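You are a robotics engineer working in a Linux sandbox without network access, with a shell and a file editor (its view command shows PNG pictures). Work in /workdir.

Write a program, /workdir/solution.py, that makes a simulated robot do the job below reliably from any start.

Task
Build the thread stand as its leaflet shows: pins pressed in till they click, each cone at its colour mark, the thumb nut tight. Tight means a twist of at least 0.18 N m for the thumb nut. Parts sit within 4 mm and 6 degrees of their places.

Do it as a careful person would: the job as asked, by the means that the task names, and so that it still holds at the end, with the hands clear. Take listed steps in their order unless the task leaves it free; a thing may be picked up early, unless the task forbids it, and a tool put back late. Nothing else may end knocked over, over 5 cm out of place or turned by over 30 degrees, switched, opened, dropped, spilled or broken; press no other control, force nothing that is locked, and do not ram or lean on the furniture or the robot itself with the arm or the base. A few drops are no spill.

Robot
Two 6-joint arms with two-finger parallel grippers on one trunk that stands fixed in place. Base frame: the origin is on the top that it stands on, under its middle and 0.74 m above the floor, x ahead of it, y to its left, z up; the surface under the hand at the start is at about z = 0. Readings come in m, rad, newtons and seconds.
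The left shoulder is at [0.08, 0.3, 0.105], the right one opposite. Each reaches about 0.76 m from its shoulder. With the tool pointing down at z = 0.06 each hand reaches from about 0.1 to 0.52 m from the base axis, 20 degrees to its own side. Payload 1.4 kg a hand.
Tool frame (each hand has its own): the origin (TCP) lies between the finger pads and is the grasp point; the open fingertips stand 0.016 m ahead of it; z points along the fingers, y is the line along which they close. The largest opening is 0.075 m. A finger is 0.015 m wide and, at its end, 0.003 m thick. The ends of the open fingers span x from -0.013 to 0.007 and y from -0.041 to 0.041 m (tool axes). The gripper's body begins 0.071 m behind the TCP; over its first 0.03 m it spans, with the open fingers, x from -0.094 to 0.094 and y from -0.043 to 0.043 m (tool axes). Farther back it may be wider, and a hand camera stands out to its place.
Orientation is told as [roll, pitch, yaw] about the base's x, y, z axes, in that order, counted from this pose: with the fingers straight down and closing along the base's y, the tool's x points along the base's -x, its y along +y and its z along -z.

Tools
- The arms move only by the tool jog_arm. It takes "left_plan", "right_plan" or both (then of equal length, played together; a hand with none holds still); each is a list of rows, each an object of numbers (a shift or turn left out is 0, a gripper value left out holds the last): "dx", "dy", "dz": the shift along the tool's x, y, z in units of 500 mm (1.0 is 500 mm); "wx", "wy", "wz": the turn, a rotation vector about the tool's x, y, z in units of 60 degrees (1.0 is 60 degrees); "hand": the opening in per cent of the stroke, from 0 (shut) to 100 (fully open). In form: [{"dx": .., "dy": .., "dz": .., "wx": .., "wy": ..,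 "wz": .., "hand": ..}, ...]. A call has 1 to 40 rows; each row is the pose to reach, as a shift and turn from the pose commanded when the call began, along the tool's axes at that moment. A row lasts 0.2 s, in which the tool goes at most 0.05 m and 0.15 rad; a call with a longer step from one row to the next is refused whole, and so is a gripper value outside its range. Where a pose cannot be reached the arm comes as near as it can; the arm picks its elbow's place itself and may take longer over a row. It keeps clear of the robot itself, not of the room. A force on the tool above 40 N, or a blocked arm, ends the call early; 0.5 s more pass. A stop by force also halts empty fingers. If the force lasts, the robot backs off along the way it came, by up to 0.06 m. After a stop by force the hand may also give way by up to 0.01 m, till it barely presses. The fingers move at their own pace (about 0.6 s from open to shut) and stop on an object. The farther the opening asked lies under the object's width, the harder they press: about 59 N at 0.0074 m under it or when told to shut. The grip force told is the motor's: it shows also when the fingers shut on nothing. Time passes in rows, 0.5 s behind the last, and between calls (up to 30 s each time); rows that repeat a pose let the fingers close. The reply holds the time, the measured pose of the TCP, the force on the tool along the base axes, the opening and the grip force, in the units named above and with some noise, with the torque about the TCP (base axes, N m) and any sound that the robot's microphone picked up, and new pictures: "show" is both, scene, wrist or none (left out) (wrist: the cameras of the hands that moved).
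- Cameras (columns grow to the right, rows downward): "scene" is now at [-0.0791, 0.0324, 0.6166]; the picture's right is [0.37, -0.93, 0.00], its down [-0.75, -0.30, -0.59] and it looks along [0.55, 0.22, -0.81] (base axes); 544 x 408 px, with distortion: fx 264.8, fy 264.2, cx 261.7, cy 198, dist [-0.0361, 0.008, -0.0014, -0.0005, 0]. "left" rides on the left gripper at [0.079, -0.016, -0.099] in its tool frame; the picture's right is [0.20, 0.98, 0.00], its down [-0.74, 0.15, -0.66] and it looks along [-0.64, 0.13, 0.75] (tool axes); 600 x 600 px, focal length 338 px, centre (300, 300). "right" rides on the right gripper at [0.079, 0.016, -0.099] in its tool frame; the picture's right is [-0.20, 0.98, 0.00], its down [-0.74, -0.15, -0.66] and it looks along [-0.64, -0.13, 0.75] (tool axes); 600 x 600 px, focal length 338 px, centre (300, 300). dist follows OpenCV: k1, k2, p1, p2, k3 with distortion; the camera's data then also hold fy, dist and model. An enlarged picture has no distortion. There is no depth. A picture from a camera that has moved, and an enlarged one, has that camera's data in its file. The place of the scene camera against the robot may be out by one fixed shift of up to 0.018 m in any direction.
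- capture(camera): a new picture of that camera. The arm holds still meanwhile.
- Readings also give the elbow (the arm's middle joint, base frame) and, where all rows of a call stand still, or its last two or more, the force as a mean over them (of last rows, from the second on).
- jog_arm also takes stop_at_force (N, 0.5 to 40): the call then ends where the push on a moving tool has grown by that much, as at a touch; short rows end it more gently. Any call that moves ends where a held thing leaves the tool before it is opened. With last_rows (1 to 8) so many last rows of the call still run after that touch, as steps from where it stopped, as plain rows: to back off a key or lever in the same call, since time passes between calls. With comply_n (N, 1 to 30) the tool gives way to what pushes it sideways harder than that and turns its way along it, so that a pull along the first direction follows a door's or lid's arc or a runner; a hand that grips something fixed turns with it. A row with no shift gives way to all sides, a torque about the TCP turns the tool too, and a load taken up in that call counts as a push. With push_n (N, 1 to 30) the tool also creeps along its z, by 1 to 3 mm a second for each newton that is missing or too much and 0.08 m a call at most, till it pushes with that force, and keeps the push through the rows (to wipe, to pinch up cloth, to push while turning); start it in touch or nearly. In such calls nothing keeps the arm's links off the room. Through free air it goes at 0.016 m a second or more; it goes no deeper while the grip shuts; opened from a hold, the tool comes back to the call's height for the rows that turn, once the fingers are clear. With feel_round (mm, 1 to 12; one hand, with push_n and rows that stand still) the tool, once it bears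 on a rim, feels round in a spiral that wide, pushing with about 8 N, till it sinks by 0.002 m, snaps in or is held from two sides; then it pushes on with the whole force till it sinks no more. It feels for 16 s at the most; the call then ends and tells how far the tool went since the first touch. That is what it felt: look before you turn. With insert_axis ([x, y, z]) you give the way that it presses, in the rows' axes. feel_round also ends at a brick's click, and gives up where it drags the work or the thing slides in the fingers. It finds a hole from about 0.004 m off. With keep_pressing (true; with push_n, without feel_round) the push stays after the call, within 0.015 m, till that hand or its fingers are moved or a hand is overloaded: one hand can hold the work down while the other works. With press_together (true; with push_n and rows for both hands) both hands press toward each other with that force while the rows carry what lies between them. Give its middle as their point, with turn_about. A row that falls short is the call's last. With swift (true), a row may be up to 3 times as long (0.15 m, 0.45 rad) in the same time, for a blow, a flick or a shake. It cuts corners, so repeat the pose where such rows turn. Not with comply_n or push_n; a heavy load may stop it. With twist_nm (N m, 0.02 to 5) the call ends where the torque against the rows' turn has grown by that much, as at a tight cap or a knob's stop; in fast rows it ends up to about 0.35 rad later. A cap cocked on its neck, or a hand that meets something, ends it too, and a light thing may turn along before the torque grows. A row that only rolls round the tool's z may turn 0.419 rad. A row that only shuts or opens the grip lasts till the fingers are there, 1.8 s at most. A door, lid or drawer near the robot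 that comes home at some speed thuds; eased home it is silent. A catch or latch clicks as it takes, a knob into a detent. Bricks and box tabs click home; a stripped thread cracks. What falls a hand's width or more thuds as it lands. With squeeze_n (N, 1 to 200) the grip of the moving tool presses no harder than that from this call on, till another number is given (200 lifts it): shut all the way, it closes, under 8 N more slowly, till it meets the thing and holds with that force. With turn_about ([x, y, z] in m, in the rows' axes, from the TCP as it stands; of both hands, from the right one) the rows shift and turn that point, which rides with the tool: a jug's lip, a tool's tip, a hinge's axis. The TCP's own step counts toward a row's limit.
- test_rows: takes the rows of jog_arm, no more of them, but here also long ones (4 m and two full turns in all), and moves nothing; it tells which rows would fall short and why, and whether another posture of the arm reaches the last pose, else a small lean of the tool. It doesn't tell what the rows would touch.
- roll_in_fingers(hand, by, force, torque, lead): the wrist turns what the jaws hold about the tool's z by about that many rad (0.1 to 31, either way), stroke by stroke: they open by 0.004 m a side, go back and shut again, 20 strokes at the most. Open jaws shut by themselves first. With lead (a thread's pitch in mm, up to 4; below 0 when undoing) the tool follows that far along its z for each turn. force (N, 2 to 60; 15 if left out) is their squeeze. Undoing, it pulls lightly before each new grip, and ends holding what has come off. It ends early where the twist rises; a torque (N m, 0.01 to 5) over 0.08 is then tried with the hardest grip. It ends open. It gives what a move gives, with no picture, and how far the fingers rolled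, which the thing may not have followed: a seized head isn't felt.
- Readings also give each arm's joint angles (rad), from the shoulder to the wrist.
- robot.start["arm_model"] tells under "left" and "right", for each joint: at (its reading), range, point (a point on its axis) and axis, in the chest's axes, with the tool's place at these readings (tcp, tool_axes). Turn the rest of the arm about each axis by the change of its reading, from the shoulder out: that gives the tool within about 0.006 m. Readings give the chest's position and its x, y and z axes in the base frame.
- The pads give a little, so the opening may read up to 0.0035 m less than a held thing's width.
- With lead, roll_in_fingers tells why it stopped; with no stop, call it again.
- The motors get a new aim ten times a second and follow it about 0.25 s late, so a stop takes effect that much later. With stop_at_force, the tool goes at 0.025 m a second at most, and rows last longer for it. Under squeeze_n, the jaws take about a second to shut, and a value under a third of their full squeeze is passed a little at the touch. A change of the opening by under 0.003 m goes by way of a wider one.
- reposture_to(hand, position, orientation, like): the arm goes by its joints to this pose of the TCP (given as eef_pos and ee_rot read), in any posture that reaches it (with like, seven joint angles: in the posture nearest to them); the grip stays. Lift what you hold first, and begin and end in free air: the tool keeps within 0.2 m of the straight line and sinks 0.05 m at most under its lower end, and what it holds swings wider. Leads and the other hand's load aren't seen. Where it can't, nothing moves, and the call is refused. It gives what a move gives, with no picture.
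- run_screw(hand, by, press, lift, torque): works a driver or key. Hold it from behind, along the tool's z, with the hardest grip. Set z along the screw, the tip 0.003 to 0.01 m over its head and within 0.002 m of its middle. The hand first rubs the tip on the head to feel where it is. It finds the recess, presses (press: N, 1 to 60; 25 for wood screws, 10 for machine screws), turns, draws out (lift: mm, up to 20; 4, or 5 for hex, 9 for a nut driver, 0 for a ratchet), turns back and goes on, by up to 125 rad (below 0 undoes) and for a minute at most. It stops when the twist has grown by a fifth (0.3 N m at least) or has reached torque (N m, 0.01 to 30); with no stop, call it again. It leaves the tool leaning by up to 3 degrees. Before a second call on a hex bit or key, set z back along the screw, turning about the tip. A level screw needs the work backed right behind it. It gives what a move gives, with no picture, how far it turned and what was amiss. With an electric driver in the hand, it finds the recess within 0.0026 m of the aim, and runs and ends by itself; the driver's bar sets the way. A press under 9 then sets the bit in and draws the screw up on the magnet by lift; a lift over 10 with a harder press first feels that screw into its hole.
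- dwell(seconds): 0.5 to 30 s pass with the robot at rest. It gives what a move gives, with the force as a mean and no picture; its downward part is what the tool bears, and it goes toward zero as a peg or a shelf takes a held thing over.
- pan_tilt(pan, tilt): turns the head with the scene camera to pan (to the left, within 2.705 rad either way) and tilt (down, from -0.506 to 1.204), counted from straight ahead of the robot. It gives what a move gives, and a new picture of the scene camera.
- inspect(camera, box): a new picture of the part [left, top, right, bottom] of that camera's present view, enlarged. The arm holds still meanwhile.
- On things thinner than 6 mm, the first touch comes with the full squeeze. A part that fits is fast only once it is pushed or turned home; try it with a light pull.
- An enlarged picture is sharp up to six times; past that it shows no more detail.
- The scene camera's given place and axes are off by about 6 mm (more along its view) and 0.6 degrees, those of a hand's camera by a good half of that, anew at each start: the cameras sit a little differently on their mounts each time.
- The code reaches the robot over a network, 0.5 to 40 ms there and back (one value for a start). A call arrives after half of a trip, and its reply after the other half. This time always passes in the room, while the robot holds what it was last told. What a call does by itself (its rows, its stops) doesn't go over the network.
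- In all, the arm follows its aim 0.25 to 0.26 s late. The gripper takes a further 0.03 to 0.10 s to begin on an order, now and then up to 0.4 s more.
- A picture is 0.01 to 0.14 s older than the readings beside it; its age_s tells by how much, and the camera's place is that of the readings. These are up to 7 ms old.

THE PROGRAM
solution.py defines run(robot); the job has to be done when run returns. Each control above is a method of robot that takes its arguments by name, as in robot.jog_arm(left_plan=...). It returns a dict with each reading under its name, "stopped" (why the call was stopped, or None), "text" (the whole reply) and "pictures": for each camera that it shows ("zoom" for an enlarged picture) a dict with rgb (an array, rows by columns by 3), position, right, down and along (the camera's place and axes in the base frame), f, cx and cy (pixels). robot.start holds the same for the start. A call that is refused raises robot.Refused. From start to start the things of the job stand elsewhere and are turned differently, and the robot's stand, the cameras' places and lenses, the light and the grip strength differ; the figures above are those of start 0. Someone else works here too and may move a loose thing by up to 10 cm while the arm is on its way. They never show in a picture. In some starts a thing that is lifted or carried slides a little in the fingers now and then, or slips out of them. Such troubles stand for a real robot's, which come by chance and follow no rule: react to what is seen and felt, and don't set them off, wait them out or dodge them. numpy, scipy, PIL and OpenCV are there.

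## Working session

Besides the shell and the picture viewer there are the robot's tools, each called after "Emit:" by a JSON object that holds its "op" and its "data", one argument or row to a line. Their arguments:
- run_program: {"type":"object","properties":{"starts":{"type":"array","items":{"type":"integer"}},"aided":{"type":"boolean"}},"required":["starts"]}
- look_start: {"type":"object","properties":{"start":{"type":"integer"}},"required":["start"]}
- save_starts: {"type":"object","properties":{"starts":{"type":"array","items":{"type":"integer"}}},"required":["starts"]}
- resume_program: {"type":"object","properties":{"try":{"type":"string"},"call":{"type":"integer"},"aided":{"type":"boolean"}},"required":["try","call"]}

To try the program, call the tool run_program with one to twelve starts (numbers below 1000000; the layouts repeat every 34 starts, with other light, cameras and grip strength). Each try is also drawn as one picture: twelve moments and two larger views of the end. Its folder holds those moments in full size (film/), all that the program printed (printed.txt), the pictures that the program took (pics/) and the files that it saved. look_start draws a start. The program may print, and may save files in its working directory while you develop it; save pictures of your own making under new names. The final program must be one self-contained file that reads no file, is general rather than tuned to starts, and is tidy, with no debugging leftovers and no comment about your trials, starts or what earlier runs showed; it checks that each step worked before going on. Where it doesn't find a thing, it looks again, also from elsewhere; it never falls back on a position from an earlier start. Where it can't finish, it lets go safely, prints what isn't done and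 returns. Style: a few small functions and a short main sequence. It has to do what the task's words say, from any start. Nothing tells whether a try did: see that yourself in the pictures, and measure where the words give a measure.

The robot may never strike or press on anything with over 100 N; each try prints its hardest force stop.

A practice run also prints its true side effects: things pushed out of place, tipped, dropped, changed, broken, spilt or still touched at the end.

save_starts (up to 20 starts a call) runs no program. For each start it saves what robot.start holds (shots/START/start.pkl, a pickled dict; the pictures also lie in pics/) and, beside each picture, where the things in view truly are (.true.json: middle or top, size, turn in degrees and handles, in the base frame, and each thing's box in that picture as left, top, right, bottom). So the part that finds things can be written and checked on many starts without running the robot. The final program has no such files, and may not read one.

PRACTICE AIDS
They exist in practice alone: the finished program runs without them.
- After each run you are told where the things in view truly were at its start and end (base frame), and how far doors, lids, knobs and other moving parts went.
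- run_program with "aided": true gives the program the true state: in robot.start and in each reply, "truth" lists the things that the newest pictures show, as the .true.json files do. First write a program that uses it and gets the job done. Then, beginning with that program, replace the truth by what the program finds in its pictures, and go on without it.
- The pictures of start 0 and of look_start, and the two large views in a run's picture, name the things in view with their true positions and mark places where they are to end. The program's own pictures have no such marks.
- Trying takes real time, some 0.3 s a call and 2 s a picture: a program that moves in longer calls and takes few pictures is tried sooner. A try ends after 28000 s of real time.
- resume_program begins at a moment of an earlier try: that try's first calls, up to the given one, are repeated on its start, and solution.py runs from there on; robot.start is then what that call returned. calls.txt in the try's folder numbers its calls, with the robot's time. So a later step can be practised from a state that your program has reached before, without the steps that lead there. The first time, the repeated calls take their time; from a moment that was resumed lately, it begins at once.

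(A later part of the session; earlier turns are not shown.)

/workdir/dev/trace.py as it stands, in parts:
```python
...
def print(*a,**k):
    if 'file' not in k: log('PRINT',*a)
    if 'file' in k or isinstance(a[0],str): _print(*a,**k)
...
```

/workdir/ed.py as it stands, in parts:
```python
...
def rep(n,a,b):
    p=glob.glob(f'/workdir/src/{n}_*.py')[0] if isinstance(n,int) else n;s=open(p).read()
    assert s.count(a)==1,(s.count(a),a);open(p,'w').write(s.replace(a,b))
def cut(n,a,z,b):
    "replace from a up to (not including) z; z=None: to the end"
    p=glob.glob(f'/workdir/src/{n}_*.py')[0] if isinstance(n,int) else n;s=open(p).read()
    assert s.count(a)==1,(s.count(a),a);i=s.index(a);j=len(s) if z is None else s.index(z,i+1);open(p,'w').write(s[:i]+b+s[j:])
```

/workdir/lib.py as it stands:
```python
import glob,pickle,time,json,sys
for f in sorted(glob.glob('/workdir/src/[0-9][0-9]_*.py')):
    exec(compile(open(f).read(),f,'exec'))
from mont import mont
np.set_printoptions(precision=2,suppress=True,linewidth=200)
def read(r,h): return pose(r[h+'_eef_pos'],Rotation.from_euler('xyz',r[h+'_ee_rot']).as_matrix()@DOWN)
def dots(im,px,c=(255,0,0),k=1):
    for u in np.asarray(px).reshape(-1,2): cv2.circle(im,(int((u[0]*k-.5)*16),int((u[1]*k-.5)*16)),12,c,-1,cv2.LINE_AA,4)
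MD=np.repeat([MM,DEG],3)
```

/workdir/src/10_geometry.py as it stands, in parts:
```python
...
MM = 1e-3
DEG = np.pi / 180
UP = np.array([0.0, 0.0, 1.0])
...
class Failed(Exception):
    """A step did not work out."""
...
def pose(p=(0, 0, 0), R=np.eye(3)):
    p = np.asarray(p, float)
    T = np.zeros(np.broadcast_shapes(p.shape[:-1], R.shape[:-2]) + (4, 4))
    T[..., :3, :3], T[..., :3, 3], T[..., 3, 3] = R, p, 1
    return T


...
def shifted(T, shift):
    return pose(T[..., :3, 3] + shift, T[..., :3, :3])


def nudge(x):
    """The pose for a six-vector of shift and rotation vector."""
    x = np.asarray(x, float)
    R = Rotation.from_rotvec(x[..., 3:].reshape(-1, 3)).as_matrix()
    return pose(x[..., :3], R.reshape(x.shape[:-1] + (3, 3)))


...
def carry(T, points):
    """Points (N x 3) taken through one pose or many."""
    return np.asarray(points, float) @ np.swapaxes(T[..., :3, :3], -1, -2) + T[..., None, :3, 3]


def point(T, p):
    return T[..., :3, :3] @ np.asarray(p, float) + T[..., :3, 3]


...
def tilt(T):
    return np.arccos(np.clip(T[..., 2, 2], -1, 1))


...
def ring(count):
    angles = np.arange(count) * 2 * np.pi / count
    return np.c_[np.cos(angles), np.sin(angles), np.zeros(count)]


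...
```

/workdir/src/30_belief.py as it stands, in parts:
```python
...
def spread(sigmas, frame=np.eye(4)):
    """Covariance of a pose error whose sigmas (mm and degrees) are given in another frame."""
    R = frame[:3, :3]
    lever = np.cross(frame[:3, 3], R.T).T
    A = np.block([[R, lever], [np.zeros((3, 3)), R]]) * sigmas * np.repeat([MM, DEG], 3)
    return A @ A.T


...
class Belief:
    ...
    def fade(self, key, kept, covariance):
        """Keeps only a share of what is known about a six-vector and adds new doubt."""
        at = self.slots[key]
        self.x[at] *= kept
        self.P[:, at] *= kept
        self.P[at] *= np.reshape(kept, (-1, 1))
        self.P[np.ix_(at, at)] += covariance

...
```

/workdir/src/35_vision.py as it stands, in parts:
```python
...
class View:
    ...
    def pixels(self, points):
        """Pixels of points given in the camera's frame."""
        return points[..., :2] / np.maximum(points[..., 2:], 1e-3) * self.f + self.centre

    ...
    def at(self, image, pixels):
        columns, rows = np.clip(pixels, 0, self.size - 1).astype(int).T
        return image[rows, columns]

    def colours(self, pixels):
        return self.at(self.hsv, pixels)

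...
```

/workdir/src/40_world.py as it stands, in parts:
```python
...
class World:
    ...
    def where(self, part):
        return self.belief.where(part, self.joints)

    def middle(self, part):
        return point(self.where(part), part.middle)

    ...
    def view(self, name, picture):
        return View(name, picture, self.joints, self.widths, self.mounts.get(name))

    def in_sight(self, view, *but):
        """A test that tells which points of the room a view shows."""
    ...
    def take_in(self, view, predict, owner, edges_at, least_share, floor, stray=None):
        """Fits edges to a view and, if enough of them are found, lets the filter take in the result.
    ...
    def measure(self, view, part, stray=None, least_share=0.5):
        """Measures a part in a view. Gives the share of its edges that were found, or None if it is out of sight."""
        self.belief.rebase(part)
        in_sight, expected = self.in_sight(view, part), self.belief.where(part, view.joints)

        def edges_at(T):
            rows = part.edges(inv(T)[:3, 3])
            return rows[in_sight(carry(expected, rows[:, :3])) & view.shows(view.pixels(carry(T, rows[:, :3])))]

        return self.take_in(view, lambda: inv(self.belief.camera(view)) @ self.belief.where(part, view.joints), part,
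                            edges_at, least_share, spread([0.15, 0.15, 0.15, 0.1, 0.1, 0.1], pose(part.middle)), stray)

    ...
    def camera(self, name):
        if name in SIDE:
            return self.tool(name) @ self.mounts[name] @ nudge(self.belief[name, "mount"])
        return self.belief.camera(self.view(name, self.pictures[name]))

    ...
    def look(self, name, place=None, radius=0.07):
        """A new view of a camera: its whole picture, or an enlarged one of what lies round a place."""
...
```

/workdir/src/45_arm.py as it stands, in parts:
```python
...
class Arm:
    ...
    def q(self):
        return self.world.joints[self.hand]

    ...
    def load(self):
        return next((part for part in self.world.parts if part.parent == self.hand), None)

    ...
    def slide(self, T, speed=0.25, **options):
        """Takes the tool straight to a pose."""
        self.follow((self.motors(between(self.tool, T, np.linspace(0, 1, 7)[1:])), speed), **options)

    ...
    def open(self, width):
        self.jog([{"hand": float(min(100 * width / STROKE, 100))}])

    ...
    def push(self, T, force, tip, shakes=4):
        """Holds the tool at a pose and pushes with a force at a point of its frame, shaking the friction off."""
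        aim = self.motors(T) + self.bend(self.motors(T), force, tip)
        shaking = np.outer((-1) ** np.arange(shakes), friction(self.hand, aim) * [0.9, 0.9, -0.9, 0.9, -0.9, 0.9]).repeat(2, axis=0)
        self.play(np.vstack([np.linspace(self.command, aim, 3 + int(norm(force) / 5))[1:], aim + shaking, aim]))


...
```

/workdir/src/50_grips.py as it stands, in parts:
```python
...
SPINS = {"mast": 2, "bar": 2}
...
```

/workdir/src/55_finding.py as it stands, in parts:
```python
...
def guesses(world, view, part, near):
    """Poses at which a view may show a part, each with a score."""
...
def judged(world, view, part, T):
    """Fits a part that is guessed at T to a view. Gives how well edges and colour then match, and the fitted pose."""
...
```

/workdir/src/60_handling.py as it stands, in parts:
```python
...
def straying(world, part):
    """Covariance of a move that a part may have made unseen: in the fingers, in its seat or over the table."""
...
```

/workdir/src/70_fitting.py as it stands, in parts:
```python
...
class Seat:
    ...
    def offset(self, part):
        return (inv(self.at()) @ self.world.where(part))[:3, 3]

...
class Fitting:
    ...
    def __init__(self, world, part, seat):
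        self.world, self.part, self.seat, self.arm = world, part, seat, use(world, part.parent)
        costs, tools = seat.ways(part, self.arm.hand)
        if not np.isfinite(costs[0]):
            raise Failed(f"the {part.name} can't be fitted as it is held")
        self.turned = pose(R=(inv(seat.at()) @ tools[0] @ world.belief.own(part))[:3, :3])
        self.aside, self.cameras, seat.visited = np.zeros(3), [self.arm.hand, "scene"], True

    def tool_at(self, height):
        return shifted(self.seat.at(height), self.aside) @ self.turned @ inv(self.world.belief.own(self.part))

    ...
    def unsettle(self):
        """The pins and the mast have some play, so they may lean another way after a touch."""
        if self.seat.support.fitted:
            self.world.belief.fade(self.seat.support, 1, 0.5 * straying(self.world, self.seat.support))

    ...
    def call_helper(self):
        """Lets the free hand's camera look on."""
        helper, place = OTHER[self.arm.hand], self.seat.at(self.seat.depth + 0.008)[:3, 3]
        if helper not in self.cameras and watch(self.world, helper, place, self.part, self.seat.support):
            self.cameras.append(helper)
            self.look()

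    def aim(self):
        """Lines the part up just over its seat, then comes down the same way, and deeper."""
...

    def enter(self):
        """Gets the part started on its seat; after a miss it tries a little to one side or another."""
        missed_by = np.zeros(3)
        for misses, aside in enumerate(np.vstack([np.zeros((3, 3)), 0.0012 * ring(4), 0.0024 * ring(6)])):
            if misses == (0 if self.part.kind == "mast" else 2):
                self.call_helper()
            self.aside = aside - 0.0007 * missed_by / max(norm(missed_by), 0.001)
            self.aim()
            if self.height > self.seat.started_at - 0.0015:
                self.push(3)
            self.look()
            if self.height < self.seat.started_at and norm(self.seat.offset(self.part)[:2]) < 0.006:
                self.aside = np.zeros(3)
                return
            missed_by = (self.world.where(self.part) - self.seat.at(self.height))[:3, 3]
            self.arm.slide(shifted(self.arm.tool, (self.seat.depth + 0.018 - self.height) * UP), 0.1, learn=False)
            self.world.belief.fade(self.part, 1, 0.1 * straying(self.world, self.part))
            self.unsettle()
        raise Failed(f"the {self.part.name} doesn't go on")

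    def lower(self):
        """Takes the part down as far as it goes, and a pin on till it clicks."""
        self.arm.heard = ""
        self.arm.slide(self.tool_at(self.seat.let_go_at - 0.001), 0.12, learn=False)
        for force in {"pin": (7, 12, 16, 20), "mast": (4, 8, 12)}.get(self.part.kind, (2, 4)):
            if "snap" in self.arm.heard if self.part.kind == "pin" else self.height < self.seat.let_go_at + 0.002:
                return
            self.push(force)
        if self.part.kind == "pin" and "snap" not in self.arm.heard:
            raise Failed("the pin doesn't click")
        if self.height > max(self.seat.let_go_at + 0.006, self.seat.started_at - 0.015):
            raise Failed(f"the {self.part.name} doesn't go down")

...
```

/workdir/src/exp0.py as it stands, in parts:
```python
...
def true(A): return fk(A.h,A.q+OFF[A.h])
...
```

```bash
cd /workdir && cat src/80_main.py dev/trace.py dev/top.py sm.sh lg.sh
```

```text
# ---------------------------------------------------------------- the job

ANY_GRIP = {hand: np.zeros(1) for hand in SIDE}


def get_ready(world):
    """Parks the arms, finds everything, and lets both hands take their bearings."""
    for hand, arm in world.arms.items():
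        world.measure_fingers(world.view(hand, world.pictures[hand]))
        arm.relax()
        raised = pose(arm.tool[:3, 3] + 0.05 * UP, turn(1, -0.2) @ arm.tool[:3, :3])
        arm.follow(([world.belief.motors(hand, raised), TUCKED, PARKED[hand]], 0.8), learn=False)
    overview(world)
    for slab in (world.all("base") + world.all("rack") + world.all("board"))[:1]:
        for hand, side in SIDE.items():
            use(world, hand).travel(TUCKED + [heading(world.middle(slab) - shoulder(hand)) - 0.4 * side, 0, 0, 0, 0, 0])
            take_bearings(world, hand)
    search(world)
    if world.base not in world.parts:
        raise Failed("the base is nowhere to be seen")


def read_marks(world):
    """Notes the colour of the mark beside each of the base's holes, as the head's camera or else a hand's shows it."""
    base, tints = world.base, np.zeros((len(THREAD), len(HOLES)))
    patch = np.mgrid[-0.016:0.017:0.004, -0.007:0.008:0.002, 0:1].reshape(3, -1).T
    for camera in ("scene", *SIDE):
        park(world)
        if camera in SIDE:
            watch(world, camera, point(world.where(base), (0, MARK_Y, SOCKET_TOP)))
        view = world.look(camera, world.middle(base), 0.18)
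        if (world.measure(view, base, straying(world, base)) or 0) > 0.5:
            marks = carry(world.where(base), np.vstack([patch + (x, MARK_Y, BASE_TOP) for x in HOLES]))
            hue, saturation, _ = view.colours(view.pixels(carry(inv(world.belief.camera(view)), marks))).T
            alike = [abs(wrap(hue - PAINT[colour][0], 360)) < 25 for colour in THREAD]
            tints = np.maximum(tints, (alike * saturation * world.in_sight(view, base)(marks)).reshape(*tints.shape, -1).mean(2))
            holes, colours = linear_sum_assignment(tints.T, maximize=True)
            if np.sort(tints[colours, holes])[1] > 0.1:
                world.colours = [list(THREAD)[k] for k in colours]
                return
    world.lose(base)
    raise Failed("the colour marks can't be read")


def seats_for(world, kind):
    """The seats of a step, those first that lie farthest from the arm that is nearest to its parts."""
    supports = [part for part in world.all(STEPS[kind][0]) if part.fitted or part is world.base]
    supports.sort(key=lambda support: world.belief.own(support)[0, 3])
    colours = world.colours if kind == "cone" else [None] * len(supports)
    seats = [Seat(world, kind, support, x, colour) for support, colour in zip(supports, colours)
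             for x in (HOLES if kind == "pin" else [0])]
    hand = "left" if sum(world.middle(part)[1] for part in world.all(kind)) > 0 else "right"
    return sorted(seats, key=lambda seat: -norm(seat.at()[:3, 3] - shoulder(hand)))


def change_grip(world, taking, wanted):
    """Brings one of some parts a step nearer to a wanted grip; taking has the costs for each part and hand."""
    for part, hand in sorted(taking, key=lambda key: taking[key].min()):
        means = (by_hand, by_table) if part.kind in ("pin", "mast", "bar") and wanted is not ANY_GRIP else (by_table, by_hand)
        if np.isfinite(taking[part, hand]).any() and any(way(world, part, hand, wanted) for way in means):
            return
    hand = min(SIDE, key=lambda hand: norm(world.middle(part) - shoulder(hand)))
    if part.parent is None and watch(world, use(world, hand).hand, world.middle(part), part) and not seen(world, hand, part):
        raise lost(world, part)
    raise Failed(f"found no way to bring the {part.name}")


def advance(world, seat):
    """Does the next thing toward filling a seat: clears the base, changes the grip on a part, or fits one."""
    loose = [part for part in world.parts if part.kind in GRIPS and not part.fitted]
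    for part in loose:
        if part.parent not in SIDE and any(part.name == each.name != "pin" and each.holds(part) for each in world.seats):
            part.fitted = True
            return
    first = [part for part in loose if part.parent in SIDE] or [part for part in loose if ground(world, world.middle(part)) == BASE_TOP]
    parts = first[:1] or [part for part in loose if part.name == seat.name]
    if not parts:
        raise Failed(f"no {seat.name} is to be seen")
    taking = {(part, hand): ways_to_take(world, part, hand)[0] for part in parts for hand in SIDE}
    if parts[0].name != seat.name or parts[0].astray:
        return change_grip(world, taking, ANY_GRIP)
    fitting = {hand: seat.ways(parts[0], hand)[0] for hand in SIDE}
    part, hand = min(taking, key=lambda key: (taking[key] + fitting[key[1]]).min())
    if not np.isfinite(taking[part, hand] + fitting[hand]).any():
        return change_grip(world, taking, {hand: seat.ways(part, hand, GRIPS[part.kind])[0] for hand in SIDE})
    take(world, hand, part, fitting[hand])
    fit(world, part, seat)


def get_clear(world):
    """Frees the hands from what they were at: a held part rises, and empty fingers open and draw back."""
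    for arm in world.arms.values():
        with suppress(Failed):
            if arm.load:
                check_hold(world, arm, arm.load)
                if lift_of(world, arm.load) > LIFT or world.where(arm.load)[2, 3] < LIFT:
                    arm.slide(shifted(arm.tool, lift_of(world, arm.load) * UP), 0.12, learn=False)
        with suppress(Failed):
            if not arm.load and clearance(world, arm.hand, arm.q[None], world.solids(arm.hand))[0] < 0.008:
                arm.withdraw(LEAVING_GAP)


def attempt(world, name, action, *details):
    """Does an action and tells whether it worked. If not, it gets the hands clear and looks for what is lost."""
    try:
        action(world, *details)
        world.troubles = 0
        return True
    except Failed as trouble:
        print(f"Trouble with the {name}: {trouble}.")
    world.troubles += 1
    for arm in world.arms.values():
        arm.mishaps.append(arm.q)
    get_clear(world)
    with suppress(Failed):
        search(world)
    return False


def insist(world, name, action):
    if not any(attempt(world, name, action) for _ in range(4)):
        raise Failed(f"the trouble with the {name} lasts")


def fill(world, seats):
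    """Fills some seats. One that gives trouble again and again waits for the others."""
    for _ in range(9 + 4 * len(seats)):
        seats = [seat for seat in seats if not seat.filled]
        if not seats:
            return
        if not attempt(world, seats[0].name, advance, seats[0]) and world.troubles % 3 == 0:
            seats.append(seats.pop(0))
    raise Failed(f"the {seats[0].name} could not be fitted")


def screw_down(world):
    """Tightens the nut, which is first put on again if it has come off."""
    fill(world, world.seats)
    tighten(world)


def stand_back(world):
    """Puts down what the hands still hold, and parks them."""
    for arm in world.arms.values():
        with suppress(Failed):
            if arm.load:
                by_table(world, arm.load, arm.hand, ANY_GRIP)
    with suppress(Failed):
        park(world)


def run(robot):
    world, last_steps = World(robot), ["tightening the nut", "squaring the bar"]
    try:
        get_ready(world)
        insist(world, "colour marks", read_marks)
        for kind in STEPS:
            world.seats += seats_for(world, kind)
            fill(world, world.seats)
        for name, action in (("nut", screw_down), ("bar", square_up)):
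            insist(world, name, action)
            del last_steps[0]
        print("The thread stand is built.")
    except Failed as trouble:
        undone = [f"fitting the {part.name}" for kind in STEPS for part in world.kit if part.kind == kind and not part.fitted]
        print(f"Giving up, as {trouble}. Not done: {', '.join(undone + last_steps)}.")
    stand_back(world)
# ---- development tracing (not part of the final program)
import pickle,time,os,traceback
np.set_printoptions(precision=1,suppress=True,linewidth=250)
LOG=open('log.txt','w');MD=np.repeat([MM,DEG],3);os.makedirs('ov',exist_ok=True)
FITS=open('fits.pkl','wb')
ST=dict(clock=0,n=0,truth={},reply=None)
def log(*a): print('%6.1f'%ST['clock'],*a,file=LOG,flush=True)
_note=World.note
def note(s,r):
    ST['clock']=r['clock'];ST['reply']=r
    for k in r:
        if not k.startswith(('left_','right_')) and 'allow a turn' not in k and k not in('clock','text','pictures','truth','chest position','chest axes','head pan, tilt','arm_model') and r[k]: log('  !',k,r[k])
    if r['clock']>2300: raise RuntimeError('too long')
    return _note(s,r)
World.note=note
def overlay(W,v,p,c,rows=None):
    if not hasattr(v,'ov'): v.ov=(255*(np.arange(256)/255)**.75).astype('u1')[v.rgb]
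    P=W.belief.where(p,v.joints);T=inv(W.belief.camera(v))@P;rows=p.edges(inv(T)[:3,3]);rows=rows[W.in_sight(v,p)(carry(P,rows[:,:3]))]
    for u in v.pixels(carry(T,rows[:,:3])): cv2.circle(v.ov,(int((u[0]-.5)*16),int((u[1]-.5)*16)),10,c,-1,cv2.LINE_AA,4)
    cv2.imwrite('ov/%03d.jpg'%v.id,v.ov[...,::-1],[1,92]);return len(rows)
_measure=World.measure
def measure(s,v,p,*a,**k):
    rel=lambda:inv(s.belief.camera(v))@s.belief.where(p,v.joints)@pose(p.middle)
    T0=rel();sh=_measure(s,v,p,*a,**k)
    if sh is not None or not ST.get('quiet'):
        n=overlay(s,v,p,(0,255,0) if (sh or 0)>=.5 else (255,0,0));log(f'  see#{v.id} {v.name} {p.name} share {sh or 0:.2f} of {n} d',six(inv(T0)@rel())/MD)
    if sh and sh>.4: pickle.dump((v.id,v.name,v.f,v.centre,p.kind,p.colour,rel()@pose(-p.middle),sh),FITS);FITS.flush()
    return sh
World.measure=measure
def traced_call(owner,name):
    f=owner[name] if isinstance(owner,dict) else getattr(owner,name)
    def g(*a,**k):
        log(name,*[x.name if isinstance(x,Part) else x.hand if isinstance(x,Arm) else x for x in a if isinstance(x,(Part,Arm,str))])
        try: return f(*a,**k)
        except Failed as e: log(' FAIL in',name,e);raise
    if isinstance(owner,dict): owner[name]=g
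    else: setattr(owner,name,g)
_slide=Arm.slide
def slide(s,T,*a,**k):
    m=s.miss(T);_slide(s,T,*a,**k);log('  slide',m/MM,'miss',s.miss(T)/MM,'lead',(s.command-s.q)*1e3,'F',np.array(ST['reply'][s.hand+'_ft_force']),'w %.1f'%(s.width*1e3))
Arm.slide=slide
_push=Arm.push
def push(s,T,F,*a,**k):
    _push(s,T,F,*a,**k);r=ST['reply'];w=np.r_[r[s.hand+'_ft_force'],r[s.hand+'_ft_torque']]
    log('  push',F,'miss',s.miss(T)/MM,'lead',(s.command-s.q)*1e3,'F',w[:3],'tau*10',jacobian(s.hand,s.q).T@w*10)
Arm.push=push
_shut=Arm.shut
def shut(s,f): _shut(s,f);log('  shut w %.1f'%(s.width*1e3),ST['reply'][s.hand+'_finger_force'])
Arm.shut=shut
traced_call(Arm,'travel')
for n in 'take reach_for grasp fit by_hand by_table put_down find get_ready read_marks advance get_clear tighten search fill watch square_up'.split():
    if n in globals(): traced_call(globals(),n)
_vi=View.__init__
def vi(s,name,picture,*a,**k): _vi(s,name,picture,*a,**k);s.picture=picture
View.__init__=vi

for n in 'hover aim enter lower let_go'.split(): traced_call(Fitting,n)
_app=Arm.approach
def approach(s,st,T,*a,**k):
    _app(s,st,T,*a,**k);log('  approach miss',s.miss(T)/MM,'lead',(s.command-s.q)*1e3)
Arm.approach=approach
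_look=Fitting.look
def look(s,*c): _look(s,*c);log('  offset',s.seat.offset(s.part)/MM,'rot',six(inv(s.seat.at()@s.turned)@s.world.where(s.part))[3:]/DEG,true_of(s.world,s.part if s.part.kind!='nut' else s.seat.support))
Fitting.look=look
_fpush=Fitting.push
def fpush(s,f): _fpush(s,f);log('  height %.1f'%(s.height/MM))
Fitting.push=fpush
TN={'dish':'cone dish','holder':'cone holder','pin':'spool pin','mast':'steel mast','bar':'thread guide bar','nut':'thumb nut','base':'thread stand base'}
def true_of(W,p):
    c=[t for t in ST['truth'] if (p.colour or '') in t['name'] and p.kind in t['name'].split()[-1]]
    if not c: return ''
    m=point(W.where(p),{'pin':(0,0,.048),'dish':(0,0,.0065),'holder':(0,0,.02),'cone':(0,0,.055),'mast':(0,0,.1125),'bar':(0,0,.004),'nut':(0,0,.0075),'base':(0,-.008,.0175)}[p.kind])
    t=min(c,key=lambda t:norm(m-t['centre']));return 'TRUE %s tilt %s yaw %s est-true %s'%(np.array(t['centre'])/MM,t.get('tilt'),t.get('yaw'),(m-t['centre'])/MM)
class Spy:
    def __init__(s,r): s.r=r;s.start=r.start;s.Refused=r.Refused;s.n=0
    def __getattr__(s,k):
        def f(**a):
            r=getattr(s.r,k)(**a);s.n+=1;ST['clock']=r.get('clock',ST['clock'])
            if r.get('truth'): ST['truth']=[t for t in (r['truth'] if isinstance(r['truth'],list) else r['truth'].get('things',[])) if 'centre' in t]
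            return r
        return f
_lg=Fitting.let_go
def let_go(s):
    try: _lg(s)
    finally:
        if s.part in s.world.parts: log('  SEATED',s.part.name,s.seat.offset(s.part)/MM,true_of(s.world,s.part))
Fitting.let_go=let_go
_confirm=confirm
def confirm(W,v,p,l):
    r=_confirm(W,v,p,l)
    if r and p.kind in TN or r and p.colour: log('  FOUND',p.name,W.middle(p)/MM,'tilt %.0f'%(tilt(W.where(p))/DEG),true_of(W,p))
    return r
_print=print
def print(*a,**k):
    if 'file' not in k: log('PRINT',*a)
    if 'file' in k or isinstance(a[0],str): _print(*a,**k)
_run=run
def run(robot):
    try: _run(Spy(robot))
    except RuntimeError as e: _print(e)
    except Exception: _print(traceback.format_exc()[-1200:])
    _print('clock %.0f'%ST['clock'])
_gc=get_clear
def get_clear(W):
    ST['troubles']=ST.get('troubles',0)+1
    if ST['troubles']>ST.get('most',7): raise RuntimeError('enough')
    _gc(W)
_wl=World.look
def wlook(W,*a,**k):
    v=_wl(W,*a,**k);ST['n']+=1;v.id=ST['n'];B=W.belief;ix=lambda p:W.kit.index(p) if isinstance(p,Part) else p
    cv2.imwrite('ov/%03d_raw.jpg'%v.id,v.rgb[...,::-1],[1,97,cv2.IMWRITE_JPEG_SAMPLING_FACTOR,cv2.IMWRITE_JPEG_SAMPLING_FACTOR_444]);bare=lambda P:{k:(x if k!='rgb' else x.shape) for k,x in P.items()}
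    L=np.linalg.cholesky(B.P+1e-13*np.eye(len(B.P)))
    pickle.dump(dict(name=v.name,pic=bare(v.picture),pics={k:bare(x) for k,x in W.pictures.items()},joints=W.joints,widths=W.widths,mounts=W.mounts,x=B.x,L=L[np.tril_indices(len(L))].astype('f4'),slots={ix(k):x for k,x in B.slots.items()},last=B.last_seen_from,
        parts=[ix(p) for p in W.parts],kit=[(ix(p.parent),p.anchor,p.astray,p.fitted) for p in W.kit]),open('ov/%03d.pkl'%v.id,'wb'))
    return v
World.look=wlook

def tops(): return [(t['name'][-4:],t['yaw'],t['tilt']) for t in ST['truth'] if t['name'][-4:] in(' bar','mast','base',' nut')]
_sw=swing
def swing(arm,ax,h,an,**k):
    r=_sw(arm,ax,h,an,**k)
    if an: log('  swing %.0f %.2f'%(an/DEG,r),tops(),'w %.1f'%(arm.width/MM))
    return r
_sq=square_up
def square_up(W):
    log('TIGHT',tops())
    try: _sq(W)
    finally: log('TIGHT squared %.1f'%(wrap(heading((inv(W.where(W.base))@W.where(W.all('bar')[0]))[:3,0]),np.pi)/DEG),tops())
#!/bin/bash
# short summary of a run
for r in "$@"; do echo "== $r"; awk '/ aim$/{n++} /SEATED/{sub(/TRUE.*tilt/,"t"); sub(/est-true.*/,""); sub(/SEATED/,"S"); print $0, "x" n; n=0} /PRINT [A-Z]| ! heard [^s]| ! stopped stopped|put_down|by_hand| ! .*reach|TIGHT/{print}' runs/$r/log.txt | sed 's/  */ /g; s/PRINT Trouble with the//; s/; the commanded.*//' | cut -c1-130; done
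#!/bin/bash
# lg.sh RUN T0 T1 [grep -v pattern]
awk -v a=$2 -v b=$3 '$1>=a && $1<=b' runs/$1/log.txt | grep -v "${4:-@@@}" | grep -v " travel\| advance\|share 0.00 of [0-9] " | sed 's/lead \[[^]]*\]//; s/tau.*//; s/  */ /g; s/\[ /[/g; s/ \]/]/g' | cut -c1-150
```

```bash
cd /workdir && grep -n "fit mast" runs/023_start56/log.txt | head; t=$(grep "fit mast" runs/023_start56/log.txt | head -1 | awk '{print $1}'); ./lg.sh 023_start56 $t $(python3 -c "print($t+45)") "see#.*\(base\)" | head -60; cat snap.py r1.py ed.py
```

```text
1126:1016.1 fit mast
1472:1283.1 fit mast
1802:1531.2 fit mast
2148:1791.6 fit mast
2518:2071.8 fit mast
1016.1 slide [0. 0. 35.] miss [0.5 -1.4 4.8] F [-9.5 11.1 -8.3] w 15.7
1016.1 see#242 right mast share 0.70 of 49 d [0.7 1.6 1. 1.8 -0.1 -0.2]
1016.1 see#243 scene mast share 0.94 of 90 d [-1. -3.4 -1.3 -1.9 0.6 -0.3]
1016.1 fit mast
1016.1 hover
1022.4 see#244 scene mast share 0.89 of 74 d [-0.1 -0.4 -0.1 -0.1 0. -0.]
1022.4 see#245 right mast share 0.92 of 49 d [-0.4 0.8 -1.2 -0.1 0.2 0.2]
1022.4 see#246 scene mast share 0.93 of 74 d [1.8 -0.3 -0.3 0.2 -0.2 -1.7]
1022.4 offset [2.2 -7.6 49.] rot [-1.5 -0.2 -0.8] TRUE [359. -251. 170.] tilt 2 yaw -85.0 est-true [-2.1 -1. -1.5]
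1022.4 enter
1022.4 watch left mast base
1027.4 see#247 right mast share 0.90 of 49 d [-0.1 -0. 0. -0. 0. 0.1]
1027.4 see#248 scene mast share 0.91 of 74 d [-0.4 -0. -0.1 -0. 0. -0.4]
1027.4 see#249 left mast share 0.64 of 45 d [0.2 -0.3 0.6 -0.1 0.1 0.]
1027.4 offset [2.5 -8.2 49.2] rot [-1.6 -0.1 -1.6] TRUE [359. -251. 170.] tilt 2 yaw -85.0 est-true [-2.2 -1.6 -1.3]
1027.4 aim
1033.2 approach miss [-0.7 -1. 0.2] 
1033.2 see#250 right mast share 0.85 of 49 d [-0. 0. -0. -0. 0. 0.]
1033.2 see#251 scene mast share 0.96 of 71 d [0.9 -0. -0. -0. -0.1 -0.4]
1033.2 see#252 left mast share 0.62 of 48 d [0.2 -0.1 0.3 -0.1 0. -0.]
1033.2 offset [-0.1 -0.3 36.2] rot [-0.3 -0.1 -0.3] TRUE [365. -249. 156.] tilt 0 yaw -84.0 est-true [-2.9 -0.8 -0.2]
1039.7 approach miss [1.4 -0. -8.2] 
1042.5 push [-0. -0. -3.] miss [-0.8 1.1 0.3] F [1.7 1.8 3.8] 
1042.5 height 24.5
1042.5 see#253 right mast share 0.81 of 47 d [0. -0.1 -0.1 0. -0. 0.]
1042.5 see#254 scene mast share 0.96 of 56 d [-0.8 1. 1. 0.1 0.1 -0.1]
1042.5 see#255 left mast share 0.80 of 37 d [0.2 -0.5 -0.2 0. -0. -0.1]
1042.5 offset [0.9 1.7 25.1] rot [0.2 -0.2 -0.3] TRUE [365. -249. 146.] tilt 0 yaw -84.0 est-true [-1.9 -1.5 -1.3]
1045.3 slide [0. 0. 20.9] miss [-0.4 -0.7 -0.] F [-4.2 -1. -7.5] w 15.5
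1045.3 aim
1050.0 approach miss [0.7 -1.2 -0.2] 
1050.0 see#256 right mast share 0.94 of 47 d [0.1 -0.4 -0. -0.3 -0.1 0.]
1050.0 see#257 scene mast share 0.99 of 72 d [0.7 -0.6 0. -0.4 -0.1 -0.4]
1050.0 see#258 left mast share 0.65 of 48 d [0.2 -0.2 -0. 0. -0. -0.]
1050.0 offset [-0.8 -4.7 35.8] rot [-0.9 -0.1 -0.2] TRUE [362. -249. 156.] tilt 1 yaw -84.0 est-true [-3.1 -0.3 -0.6]
1055.3 approach miss [1.1 -0.6 0.6] 
1055.3 see#259 right mast share 0.88 of 48 d [-0. 0. 0. -0. -0. 0.]
1055.3 see#260 scene mast share 0.96 of 72 d [0. 0.2 0.2 0.1 0. -0.2]
1055.3 see#261 left mast share 0.71 of 48 d [0.1 -0.2 0.1 0. 0. -0.]
1055.3 offset [-1.4 -1.7 35.6] rot [-0. 0.1 0.] TRUE [363. -248. 155.] tilt 0 yaw -84.0 est-true [-2.9 -1.1 0.2]
import lib
from lib import *
def load(run,n):
    d=f'/workdir/runs/{run}/ov/{n:03d}';S=pickle.load(open(d+'.pkl','rb'))
    class R: start=pickle.load(open('/workdir/shots/0/start.pkl','rb'))
    W=World(R);B=W.belief;ob=lambda i:W.kit[i] if isinstance(i,int) else i
    W.joints,W.widths,W.mounts,B.x,B.last_seen_from=S['joints'],S['widths'],S['mounts'],S['x'],S['last'];B.slots={ob(k):x for k,x in S['slots'].items()}
    L=np.zeros((len(B.x),)*2);L[np.tril_indices(len(L))]=S['L'];B.P=L@L.T;W.parts=[ob(i) for i in S['parts']]
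    for p,(a,b,c,e) in zip(W.kit,S['kit']): p.parent,p.anchor,p.astray,p.fitted=ob(a),b,c,e
    W.pictures={k:{**x,'rgb':np.zeros(x['rgb'],'u1')} for k,x in S['pics'].items()}
    for a in W.arms.values(): a.command=a.q.copy()
    return W,W.view(S['name'],{**S['pic'],'rgb':cv2.imread(d+'_raw.jpg')[...,::-1].copy()})
def draw(W,v,p,P=None,im=None,c=(0,255,0)):
    im=(255*(np.arange(256)/255)**.75).astype('u1')[v.rgb] if im is None else im
    P=W.belief.where(p,v.joints) if P is None else P;T=inv(W.belief.camera(v))@P;rows=p.edges(inv(T)[:3,3]);rows=rows[W.in_sight(v,p)(carry(P,rows[:,:3]))]
    dots(im,v.pixels(carry(T,rows[:,:3])),c);return im
import sys;from snap import *
np.set_printoptions(precision=1,suppress=True);MD=np.repeat([MM,DEG],3)
def replay(run,ns,kinds):
    W,v=load(run,ns[0]);ims=[]
    for n in ns:
        v=load(run,n)[1];im=None
        for k in kinds:
            p=next((p for p in W.all(k) if p.parent in SIDE),W.all(k)[0]);rel=lambda:inv(W.belief.camera(v))@W.where(p)@pose(p.middle);T0=rel()
            sh=W.measure(v,p,straying(W,p));print(n,v.name,k,sh and round(sh,2),six(inv(T0)@rel())/MD);im=draw(W,v,p,im=im)
        cv2.imwrite(f'/tmp/r{n}.png',im[...,::-1])
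if __name__=='__main__':
    replay('018_start31',[51,52],['base','mast']);replay('018_start7',[105,106],['base','pin']);replay('018_start5',[92,93],['mast','nut'])
import glob
def rep(n,a,b):
    p=glob.glob(f'/workdir/src/{n}_*.py')[0] if isinstance(n,int) else n;s=open(p).read()
    assert s.count(a)==1,(s.count(a),a);open(p,'w').write(s.replace(a,b))
def cut(n,a,z,b):
    "replace from a up to (not including) z; z=None: to the end"
    p=glob.glob(f'/workdir/src/{n}_*.py')[0] if isinstance(n,int) else n;s=open(p).read()
    assert s.count(a)==1,(s.count(a),a);i=s.index(a);j=len(s) if z is None else s.index(z,i+1);open(p,'w').write(s[:i]+b+s[j:])
```

```bash
cd /workdir && for r in runs/02[03]_start*; do t=$(grep "fit mast" $r/log.txt | head -1 | awk '{print $1}'); [ -z "$t" ] && continue; echo "== $r $(grep 'FOUND base\|TIGHT \[' $r/log.txt | head -1 | sed 's/.*base/base/' | cut -c1-70)"; awk '/ fit mast/{f=1} f&&/ shut|height|offset|SEATED/{print} f&&/SEATED|FAIL/{exit}' $r/log.txt | sed 's/  */ /g; s/TRUE.*tilt/t/; s/est-true.*//' | awk '/height/{h=$3; getline; print "h",h,$0} /SEATED/{print}' | head -5; done; python3 - <<'E'
import json,glob
for s in (22,23):
    for t in json.load(open(glob.glob(f'/workdir/shots/{s}/**/*scene*.true.json',recursive=True)[0])):
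        print(s,t) if 'base' in str(t) else 0
E
```

```text
== runs/020_start28 base [299.8  60.6  10. ] tilt 0 TRUE [291.  65.  18.] tilt 0 yaw 166.0
h 15.3  907.7 offset [-0.1 0.5 15.8] rot [-0.7 0.3 0.7] t 0 yaw -15.0 
 914.1 SEATED mast [-0.1 0.6 -0. ] t 0 yaw -15.0 
== runs/020_start29 base [333.7 182.3  10. ] tilt 0 TRUE [321. 188.  18.] tilt 0 yaw -1.0 
1334.3 SEATED mast [ 0.3 -0.2 -1.2] t 0 yaw -2.0 
== runs/020_start30 base [249.   50.4  10. ] tilt 0 TRUE [250.  48.  18.] tilt 0 yaw 65.0 
h 27.2  959.5 offset [-0.5 -7.6 27.6] rot [ 0.9 0.1 -0.7] t 1 yaw 63.0 
h -1.2  986.0 SEATED mast [ 0.2 -0.3 -1.2] t 0 yaw 63.0 
 986.0 SEATED mast [ 0.2 -0.3 -1.2] t 0 yaw 63.0 
== runs/020_start33 base [ 358.5 -154.2   10. ] tilt 0 TRUE [ 351. -139.   18.] tilt 0 yaw
h 14.2 1018.2 offset [ 0.1 -0.7 14.6] rot [-0.9 -0.2 -0.5] t 1 yaw -86.0 
1024.6 SEATED mast [ 0. -0.7 -0.7] t 0 yaw -87.0 
== runs/023_start37 base [440.9 147.5  10. ] tilt 0 TRUE [434. 138.  18.] tilt 0 yaw -92.0
h 3.1 1073.3 offset [-0.3 -0.7 4.6] rot [-1. -0.9 -0.2] t 1 yaw -93.0 
1080.0 SEATED mast [0.2 1.8 0.6] t 0 yaw -92.0 
== runs/023_start38 base [264.3 163.2  10. ] tilt 0 TRUE [268. 160.  18.] tilt 0 yaw -64.0
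 987.0 SEATED mast [ 0.2 0.5 -0.9] t 0 yaw -64.0 
== runs/023_start44 base [344.5 116.4  10. ] tilt 0 TRUE [345. 117.  18.] tilt 0 yaw -88.0
h 6.4 1043.6 offset [ 0.2 -0. 7.3] rot [-0.5 -0.7 -0.4] t 1 yaw -88.0 
1050.2 SEATED mast [-1.2 -4.1 -1.7] t 0 yaw -88.0 
== runs/023_start47 base [258.1 -26.6  10. ] tilt 0 TRUE [262. -26.  18.] tilt 0 yaw 180.0
1160.2 SEATED mast [-0.3 0.4 -0.4] t 0 yaw -1.0 
== runs/023_start49 base [401.6  51.2  10. ] tilt 0 TRUE [393.  54.  18.] tilt 0 yaw -86.0
1019.8 SEATED mast [ 0.2 -0.1 -1.1] t 0 yaw -86.0 
== runs/023_start51 base [283.6  62.8  10. ] tilt 0 TRUE [285.  62.  18.] tilt 0 yaw 177.0
1051.2 SEATED mast [ 0.3 0.3 -0.2] t 0 yaw -4.0 
== runs/023_start52 base [315.  -87.4  10. ] tilt 0 TRUE [314. -75.  18.] tilt 0 yaw -17.0
1001.3 SEATED mast [ 0.2 0.6 -0.7] t 0 yaw -16.0 
== runs/023_start56 base [ 347.3 -247.8   10. ] tilt 0 TRUE [ 356. -250.   18.] tilt 0 yaw
h 24.5 1042.5 offset [ 0.9 1.7 25.1] rot [ 0.2 -0.2 -0.3] t 0 yaw -84.0 
h 24.9 1064.2 offset [ 0.3 0.7 25. ] rot [ 0.2 -0.2 -0.2] t 0 yaw -84.0 
h 24.8 1085.9 offset [ 0.4 1. 24.4] rot [ 0.2 -0.3 -0. ] t 1 yaw -84.0 
h 24.4 1102.2 offset [ 0.8 1.5 24.7] rot [-0. -0.3 -0.1] t 1 yaw -84.0 
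h 25.4 1118.4 offset [-2.2 2.6 26.1] rot [ 0.8 0.2 -0.7] t 0 yaw -83.0 
== runs/023_start57 base [ 351.3 -243.5   10. ] tilt 0 TRUE [ 353. -244.   18.] tilt 0 yaw
h 25.2 1008.7 offset [ 0.9 1.6 24.7] rot [-0.1 -0.3 -0.5] t 1 yaw -96.0 
h 25.2 1030.9 offset [ 0.4 0.4 24.7] rot [-1.8 -0.3 -0.2] t 3 yaw -95.0 
h 24.7 1047.7 offset [ 1.2 2. 24.9] rot [-1. -0.2 -0.4] t 2 yaw -96.0 
h 22.8 1069.5 offset [ 1.6 4.3 21.8] rot [ 0.4 -0.3 -0.6] t 2 yaw -97.0 
h 25.0 1091.3 offset [ 2.6 4.5 25.3] rot [ 0.1 -0.9 -0.5] t 2 yaw -96.0 
== runs/023_start61 base [261.1  93.   10. ] tilt 0 TRUE [244.  90.  18.] tilt 0 yaw -5.0 
 965.5 SEATED mast [ 1.1 0.1 -1.3] t 0 yaw -5.0 
```

```bash
cd /workdir && cat > /tmp/e.py <<'E'
from ed import *
rep(40,'''        return self.take_in(view, lambda: inv(self.belief.camera(view)) @ self.belief.where(part, view.joints), part,
                            edges_at, least_share, spread([0.15, 0.15, 0.15, 0.1, 0.1, 0.1], pose(part.middle)), stray)''',
'''        floor = spread([0.15, 0.15, 0.15, 0.1, 0.1, 10 if part.kind == "mast" else 0.1], pose(part.middle))
        return self.take_in(view, lambda: inv(self.belief.camera(view)) @ self.belief.where(part, view.joints), part,
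                            edges_at, least_share, floor, stray)''')
rep(70,'''        self.aside, self.cameras, seat.visited = np.zeros(3), [self.arm.hand, "scene"], True''','''        self.aside, self.cameras, seat.visited = np.zeros(6), [self.arm.hand, "scene"], True''')
rep(70,'''shifted(self.seat.at(height), self.aside) @ self.turned''','''self.seat.at(height) @ nudge(self.aside) @ self.turned''')
cut(70,'    def enter(self):','    def lower','''    def feel(self):
        """Pushes lightly if the part isn't on its way yet. One that has to go in square is twisted to and fro."""
        for twist in (0, 3, -3) if self.part.kind in SPINS else (0,):
            before = np.inf
            while self.seat.started_at - 0.0015 < self.height < before - 0.002:
                before, self.aside[5] = self.height, twist * DEG
                self.push(3)

    def enter(self):
        """Gets the part started on its seat; after a miss it tries a little to one side or another."""
        missed_by = np.zeros(2)
        for misses, aside in enumerate(np.vstack([np.zeros((3, 3)), 0.0012 * ring(4), 0.0024 * ring(6)])):
            if misses == (0 if self.part.kind == "mast" else 2):
                self.call_helper()
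            self.aside = np.pad(aside[:2] - 0.0007 * missed_by / max(norm(missed_by), 0.001), (0, 4))
            self.aim()
            self.feel()
            self.look()
            missed_by = self.seat.offset(self.part)[:2]
            if self.height < self.seat.started_at and norm(missed_by) < 0.006:
                self.aside[:2] = 0
                return
            self.arm.slide(shifted(self.arm.tool, (self.seat.depth + 0.018 - self.height) * UP), 0.1, learn=False)
            self.world.belief.fade(self.part, 1, 0.1 * straying(self.world, self.part))
            self.unsettle()
        raise Failed(f"the {self.part.name} doesn't go on")

''')
E
PYTHONPATH=. python3 /tmp/e.py; grep -n "search\|FOUND.*cone\|PRINT\|^ *[0-9.]* find" runs/023_start59/log.txt | sed 's/  */ /g' | cut -c1-140 | head -30; ls runs/023_start59/ov | head -40 | tr '\n' ' '; cat mont.py lib.py
```

```text
4: 20.5 find
103: 30.7 FOUND yellow cone [451.7 473.9 66.2] tilt 0 TRUE [458. 480. 67.] tilt 0 yaw 90.0 est-true [-6.3 -6. 1.2]
105: 30.7 FOUND blue cone [467.4 393.1 65.3] tilt 1 TRUE [474. 399. 67.] tilt 0 yaw 30.0 est-true [-6.5 -5.9 0.3]
138: 87.6 search
141: 105.2 find
147: 118.4 find
153: 126.8 find
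159: 129.1 find
165: 135.5 find
171: 146.2 find
177: 159.8 find
183: 171.2 find
189: 179.8 find
195: 193.6 find
197: 193.6 FOUND red cone [358.8 696.6 27.9] tilt 95 TRUE [358. 701. 22.] tilt 94 yaw -7.0 est-true [ 1. -2.5 5.8]
203: 206.4 find
962: 940.4 PRINT Trouble with the green cone: no green cone is to be seen.
964: 940.4 search
967: 957.4 find
973: 966.9 find
979: 971.0 find
985: 979.4 find
991: 988.8 find
997: 999.5 find
1003:1004.9 find
1009:1016.5 find
1015:1028.0 find
1021:1031.7 find
1027:1038.8 find
1030:1038.8 PRINT Trouble with the green cone: no green cone is to be seen.
001.jpg 001.pkl 001_raw.jpg 002.jpg 002.pkl 002_raw.jpg 003.jpg 003.pkl 003_raw.jpg 004.jpg 004.pkl 004_raw.jpg 005.jpg 005.pkl 005_raw.jpg 006.jpg 006.pkl 006_raw.jpg 007.jpg 007.pkl 007_raw.jpg 008.jpg 008.pkl 008_raw.jpg 009.jpg 009.pkl 009_raw.jpg 010.jpg 010.pkl 010_raw.jpg 011.jpg 011.pkl 011_raw.jpg 012.jpg 012.pkl 012_raw.jpg 013.jpg 013.pkl 013_raw.jpg 014.jpg import sys
from PIL import Image
def mont(files,cols,out='m.png',scale=1.0):
    ims=[Image.open(f).convert('RGB') if isinstance(f,str) else Image.fromarray(f) for f in files]
    ims=[i.resize((int(i.width*scale),int(i.height*scale)),Image.LANCZOS) for i in ims]
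    w=max(i.width for i in ims);h=max(i.height for i in ims)
    W=Image.new('RGB',(w*cols,h*((len(ims)+cols-1)//cols)))
    for k,i in enumerate(ims): W.paste(i,(w*(k%cols),h*(k//cols)))
    W.save(out)
if __name__=='__main__':
    mont(sys.argv[3:],int(sys.argv[1]),'/workdir/m.png',float(sys.argv[2]))
import glob,pickle,time,json,sys
for f in sorted(glob.glob('/workdir/src/[0-9][0-9]_*.py')):
    exec(compile(open(f).read(),f,'exec'))
from mont import mont
np.set_printoptions(precision=2,suppress=True,linewidth=200)
def read(r,h): return pose(r[h+'_eef_pos'],Rotation.from_euler('xyz',r[h+'_ee_rot']).as_matrix()@DOWN)
def dots(im,px,c=(255,0,0),k=1):
    for u in np.asarray(px).reshape(-1,2): cv2.circle(im,(int((u[0]*k-.5)*16),int((u[1]*k-.5)*16)),12,c,-1,cv2.LINE_AA,4)
MD=np.repeat([MM,DEG],3)
```

```bash
cd /workdir && sed -n '964,1030p' runs/023_start59/log.txt | grep -o "see#[0-9]*" | uniq | tr '\n' ' '; d=runs/023_start59/ov; n=$(sed -n '964,1030p' runs/023_start59/log.txt | grep -o "see#[0-9]*" | head -1 | cut -c5-); python3 mont.py 4 0.7 $d/$((n-10))_raw.jpg $d/$((n-9))_raw.jpg $(for k in $(seq $n $((n+9))); do echo $d/${k}_raw.jpg; done)
```

```text
see#219 see#220 see#221 see#222 see#223 see#224 see#225 see#226 see#227 see#228 
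```

View /workdir/m.png

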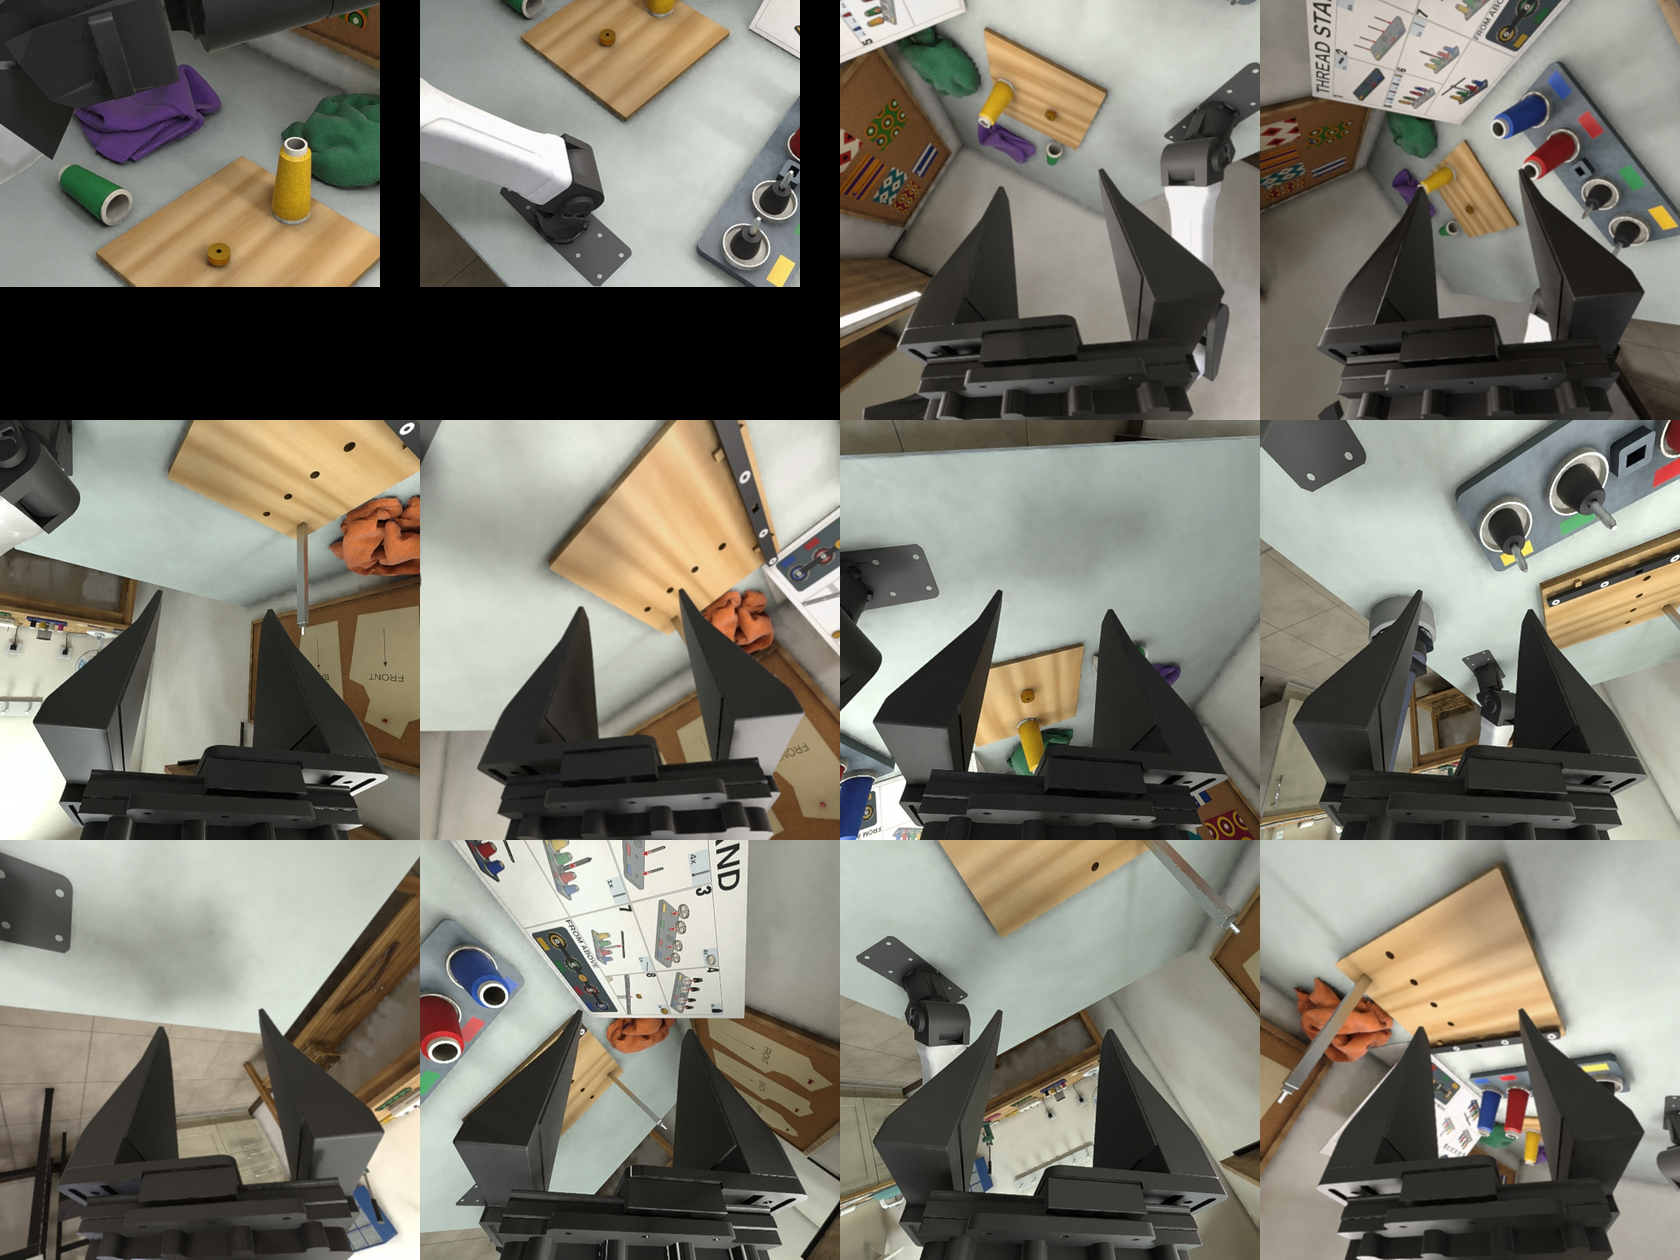

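```bash
cd /workdir && export OMP_NUM_THREADS=1 OPENBLAS_NUM_THREADS=1; cat > /tmp/a.py <<'E'
from snap import *
W,v=load('023_start59',209)
p=[p for p in W.kit if p.name=='green cone'][0]
t=time.time();g=guesses(W,v,p,None);print(time.time()-t)
for e in sorted(g,key=lambda e:-e[0][0])[:12]:
    print([(round(float(s),2),point(T,p.middle)/MM,round(tilt(T)/DEG)) for s,T in e[:2]],[round(float(judged(W,v,p,T)[0]),2) for s,T in e])
cam=W.belief.camera(v);pl=np.array([[.306,.689,.022],[.306,.689,.055]])
px=v.pixels(carry(inv(cam),pl));print(px,v.colours(px),W.in_sight(v)(pl))
print([ (q.name,W.middle(q)) for q in W.parts if not q.fitted])
E
PYTHONPATH=. python3 /tmp/a.py
```

```text
Traceback (most recent call last):
  File "/tmp/a.py", line 1, in <module>
    from snap import *
  File "/workdir/snap.py", line 1, in <module>
    import lib
  File "/workdir/lib.py", line 3, in <module>
    exec(compile(open(f).read(),f,'exec'))
    ~~~~^^^^^^^^^^^^^^^^^^^^^^^^^^^^^^^^^^
  File "/workdir/src/10_geometry.py", line 10, in <module>
    import cv2
ModuleNotFoundError: No module named 'cv2'
```

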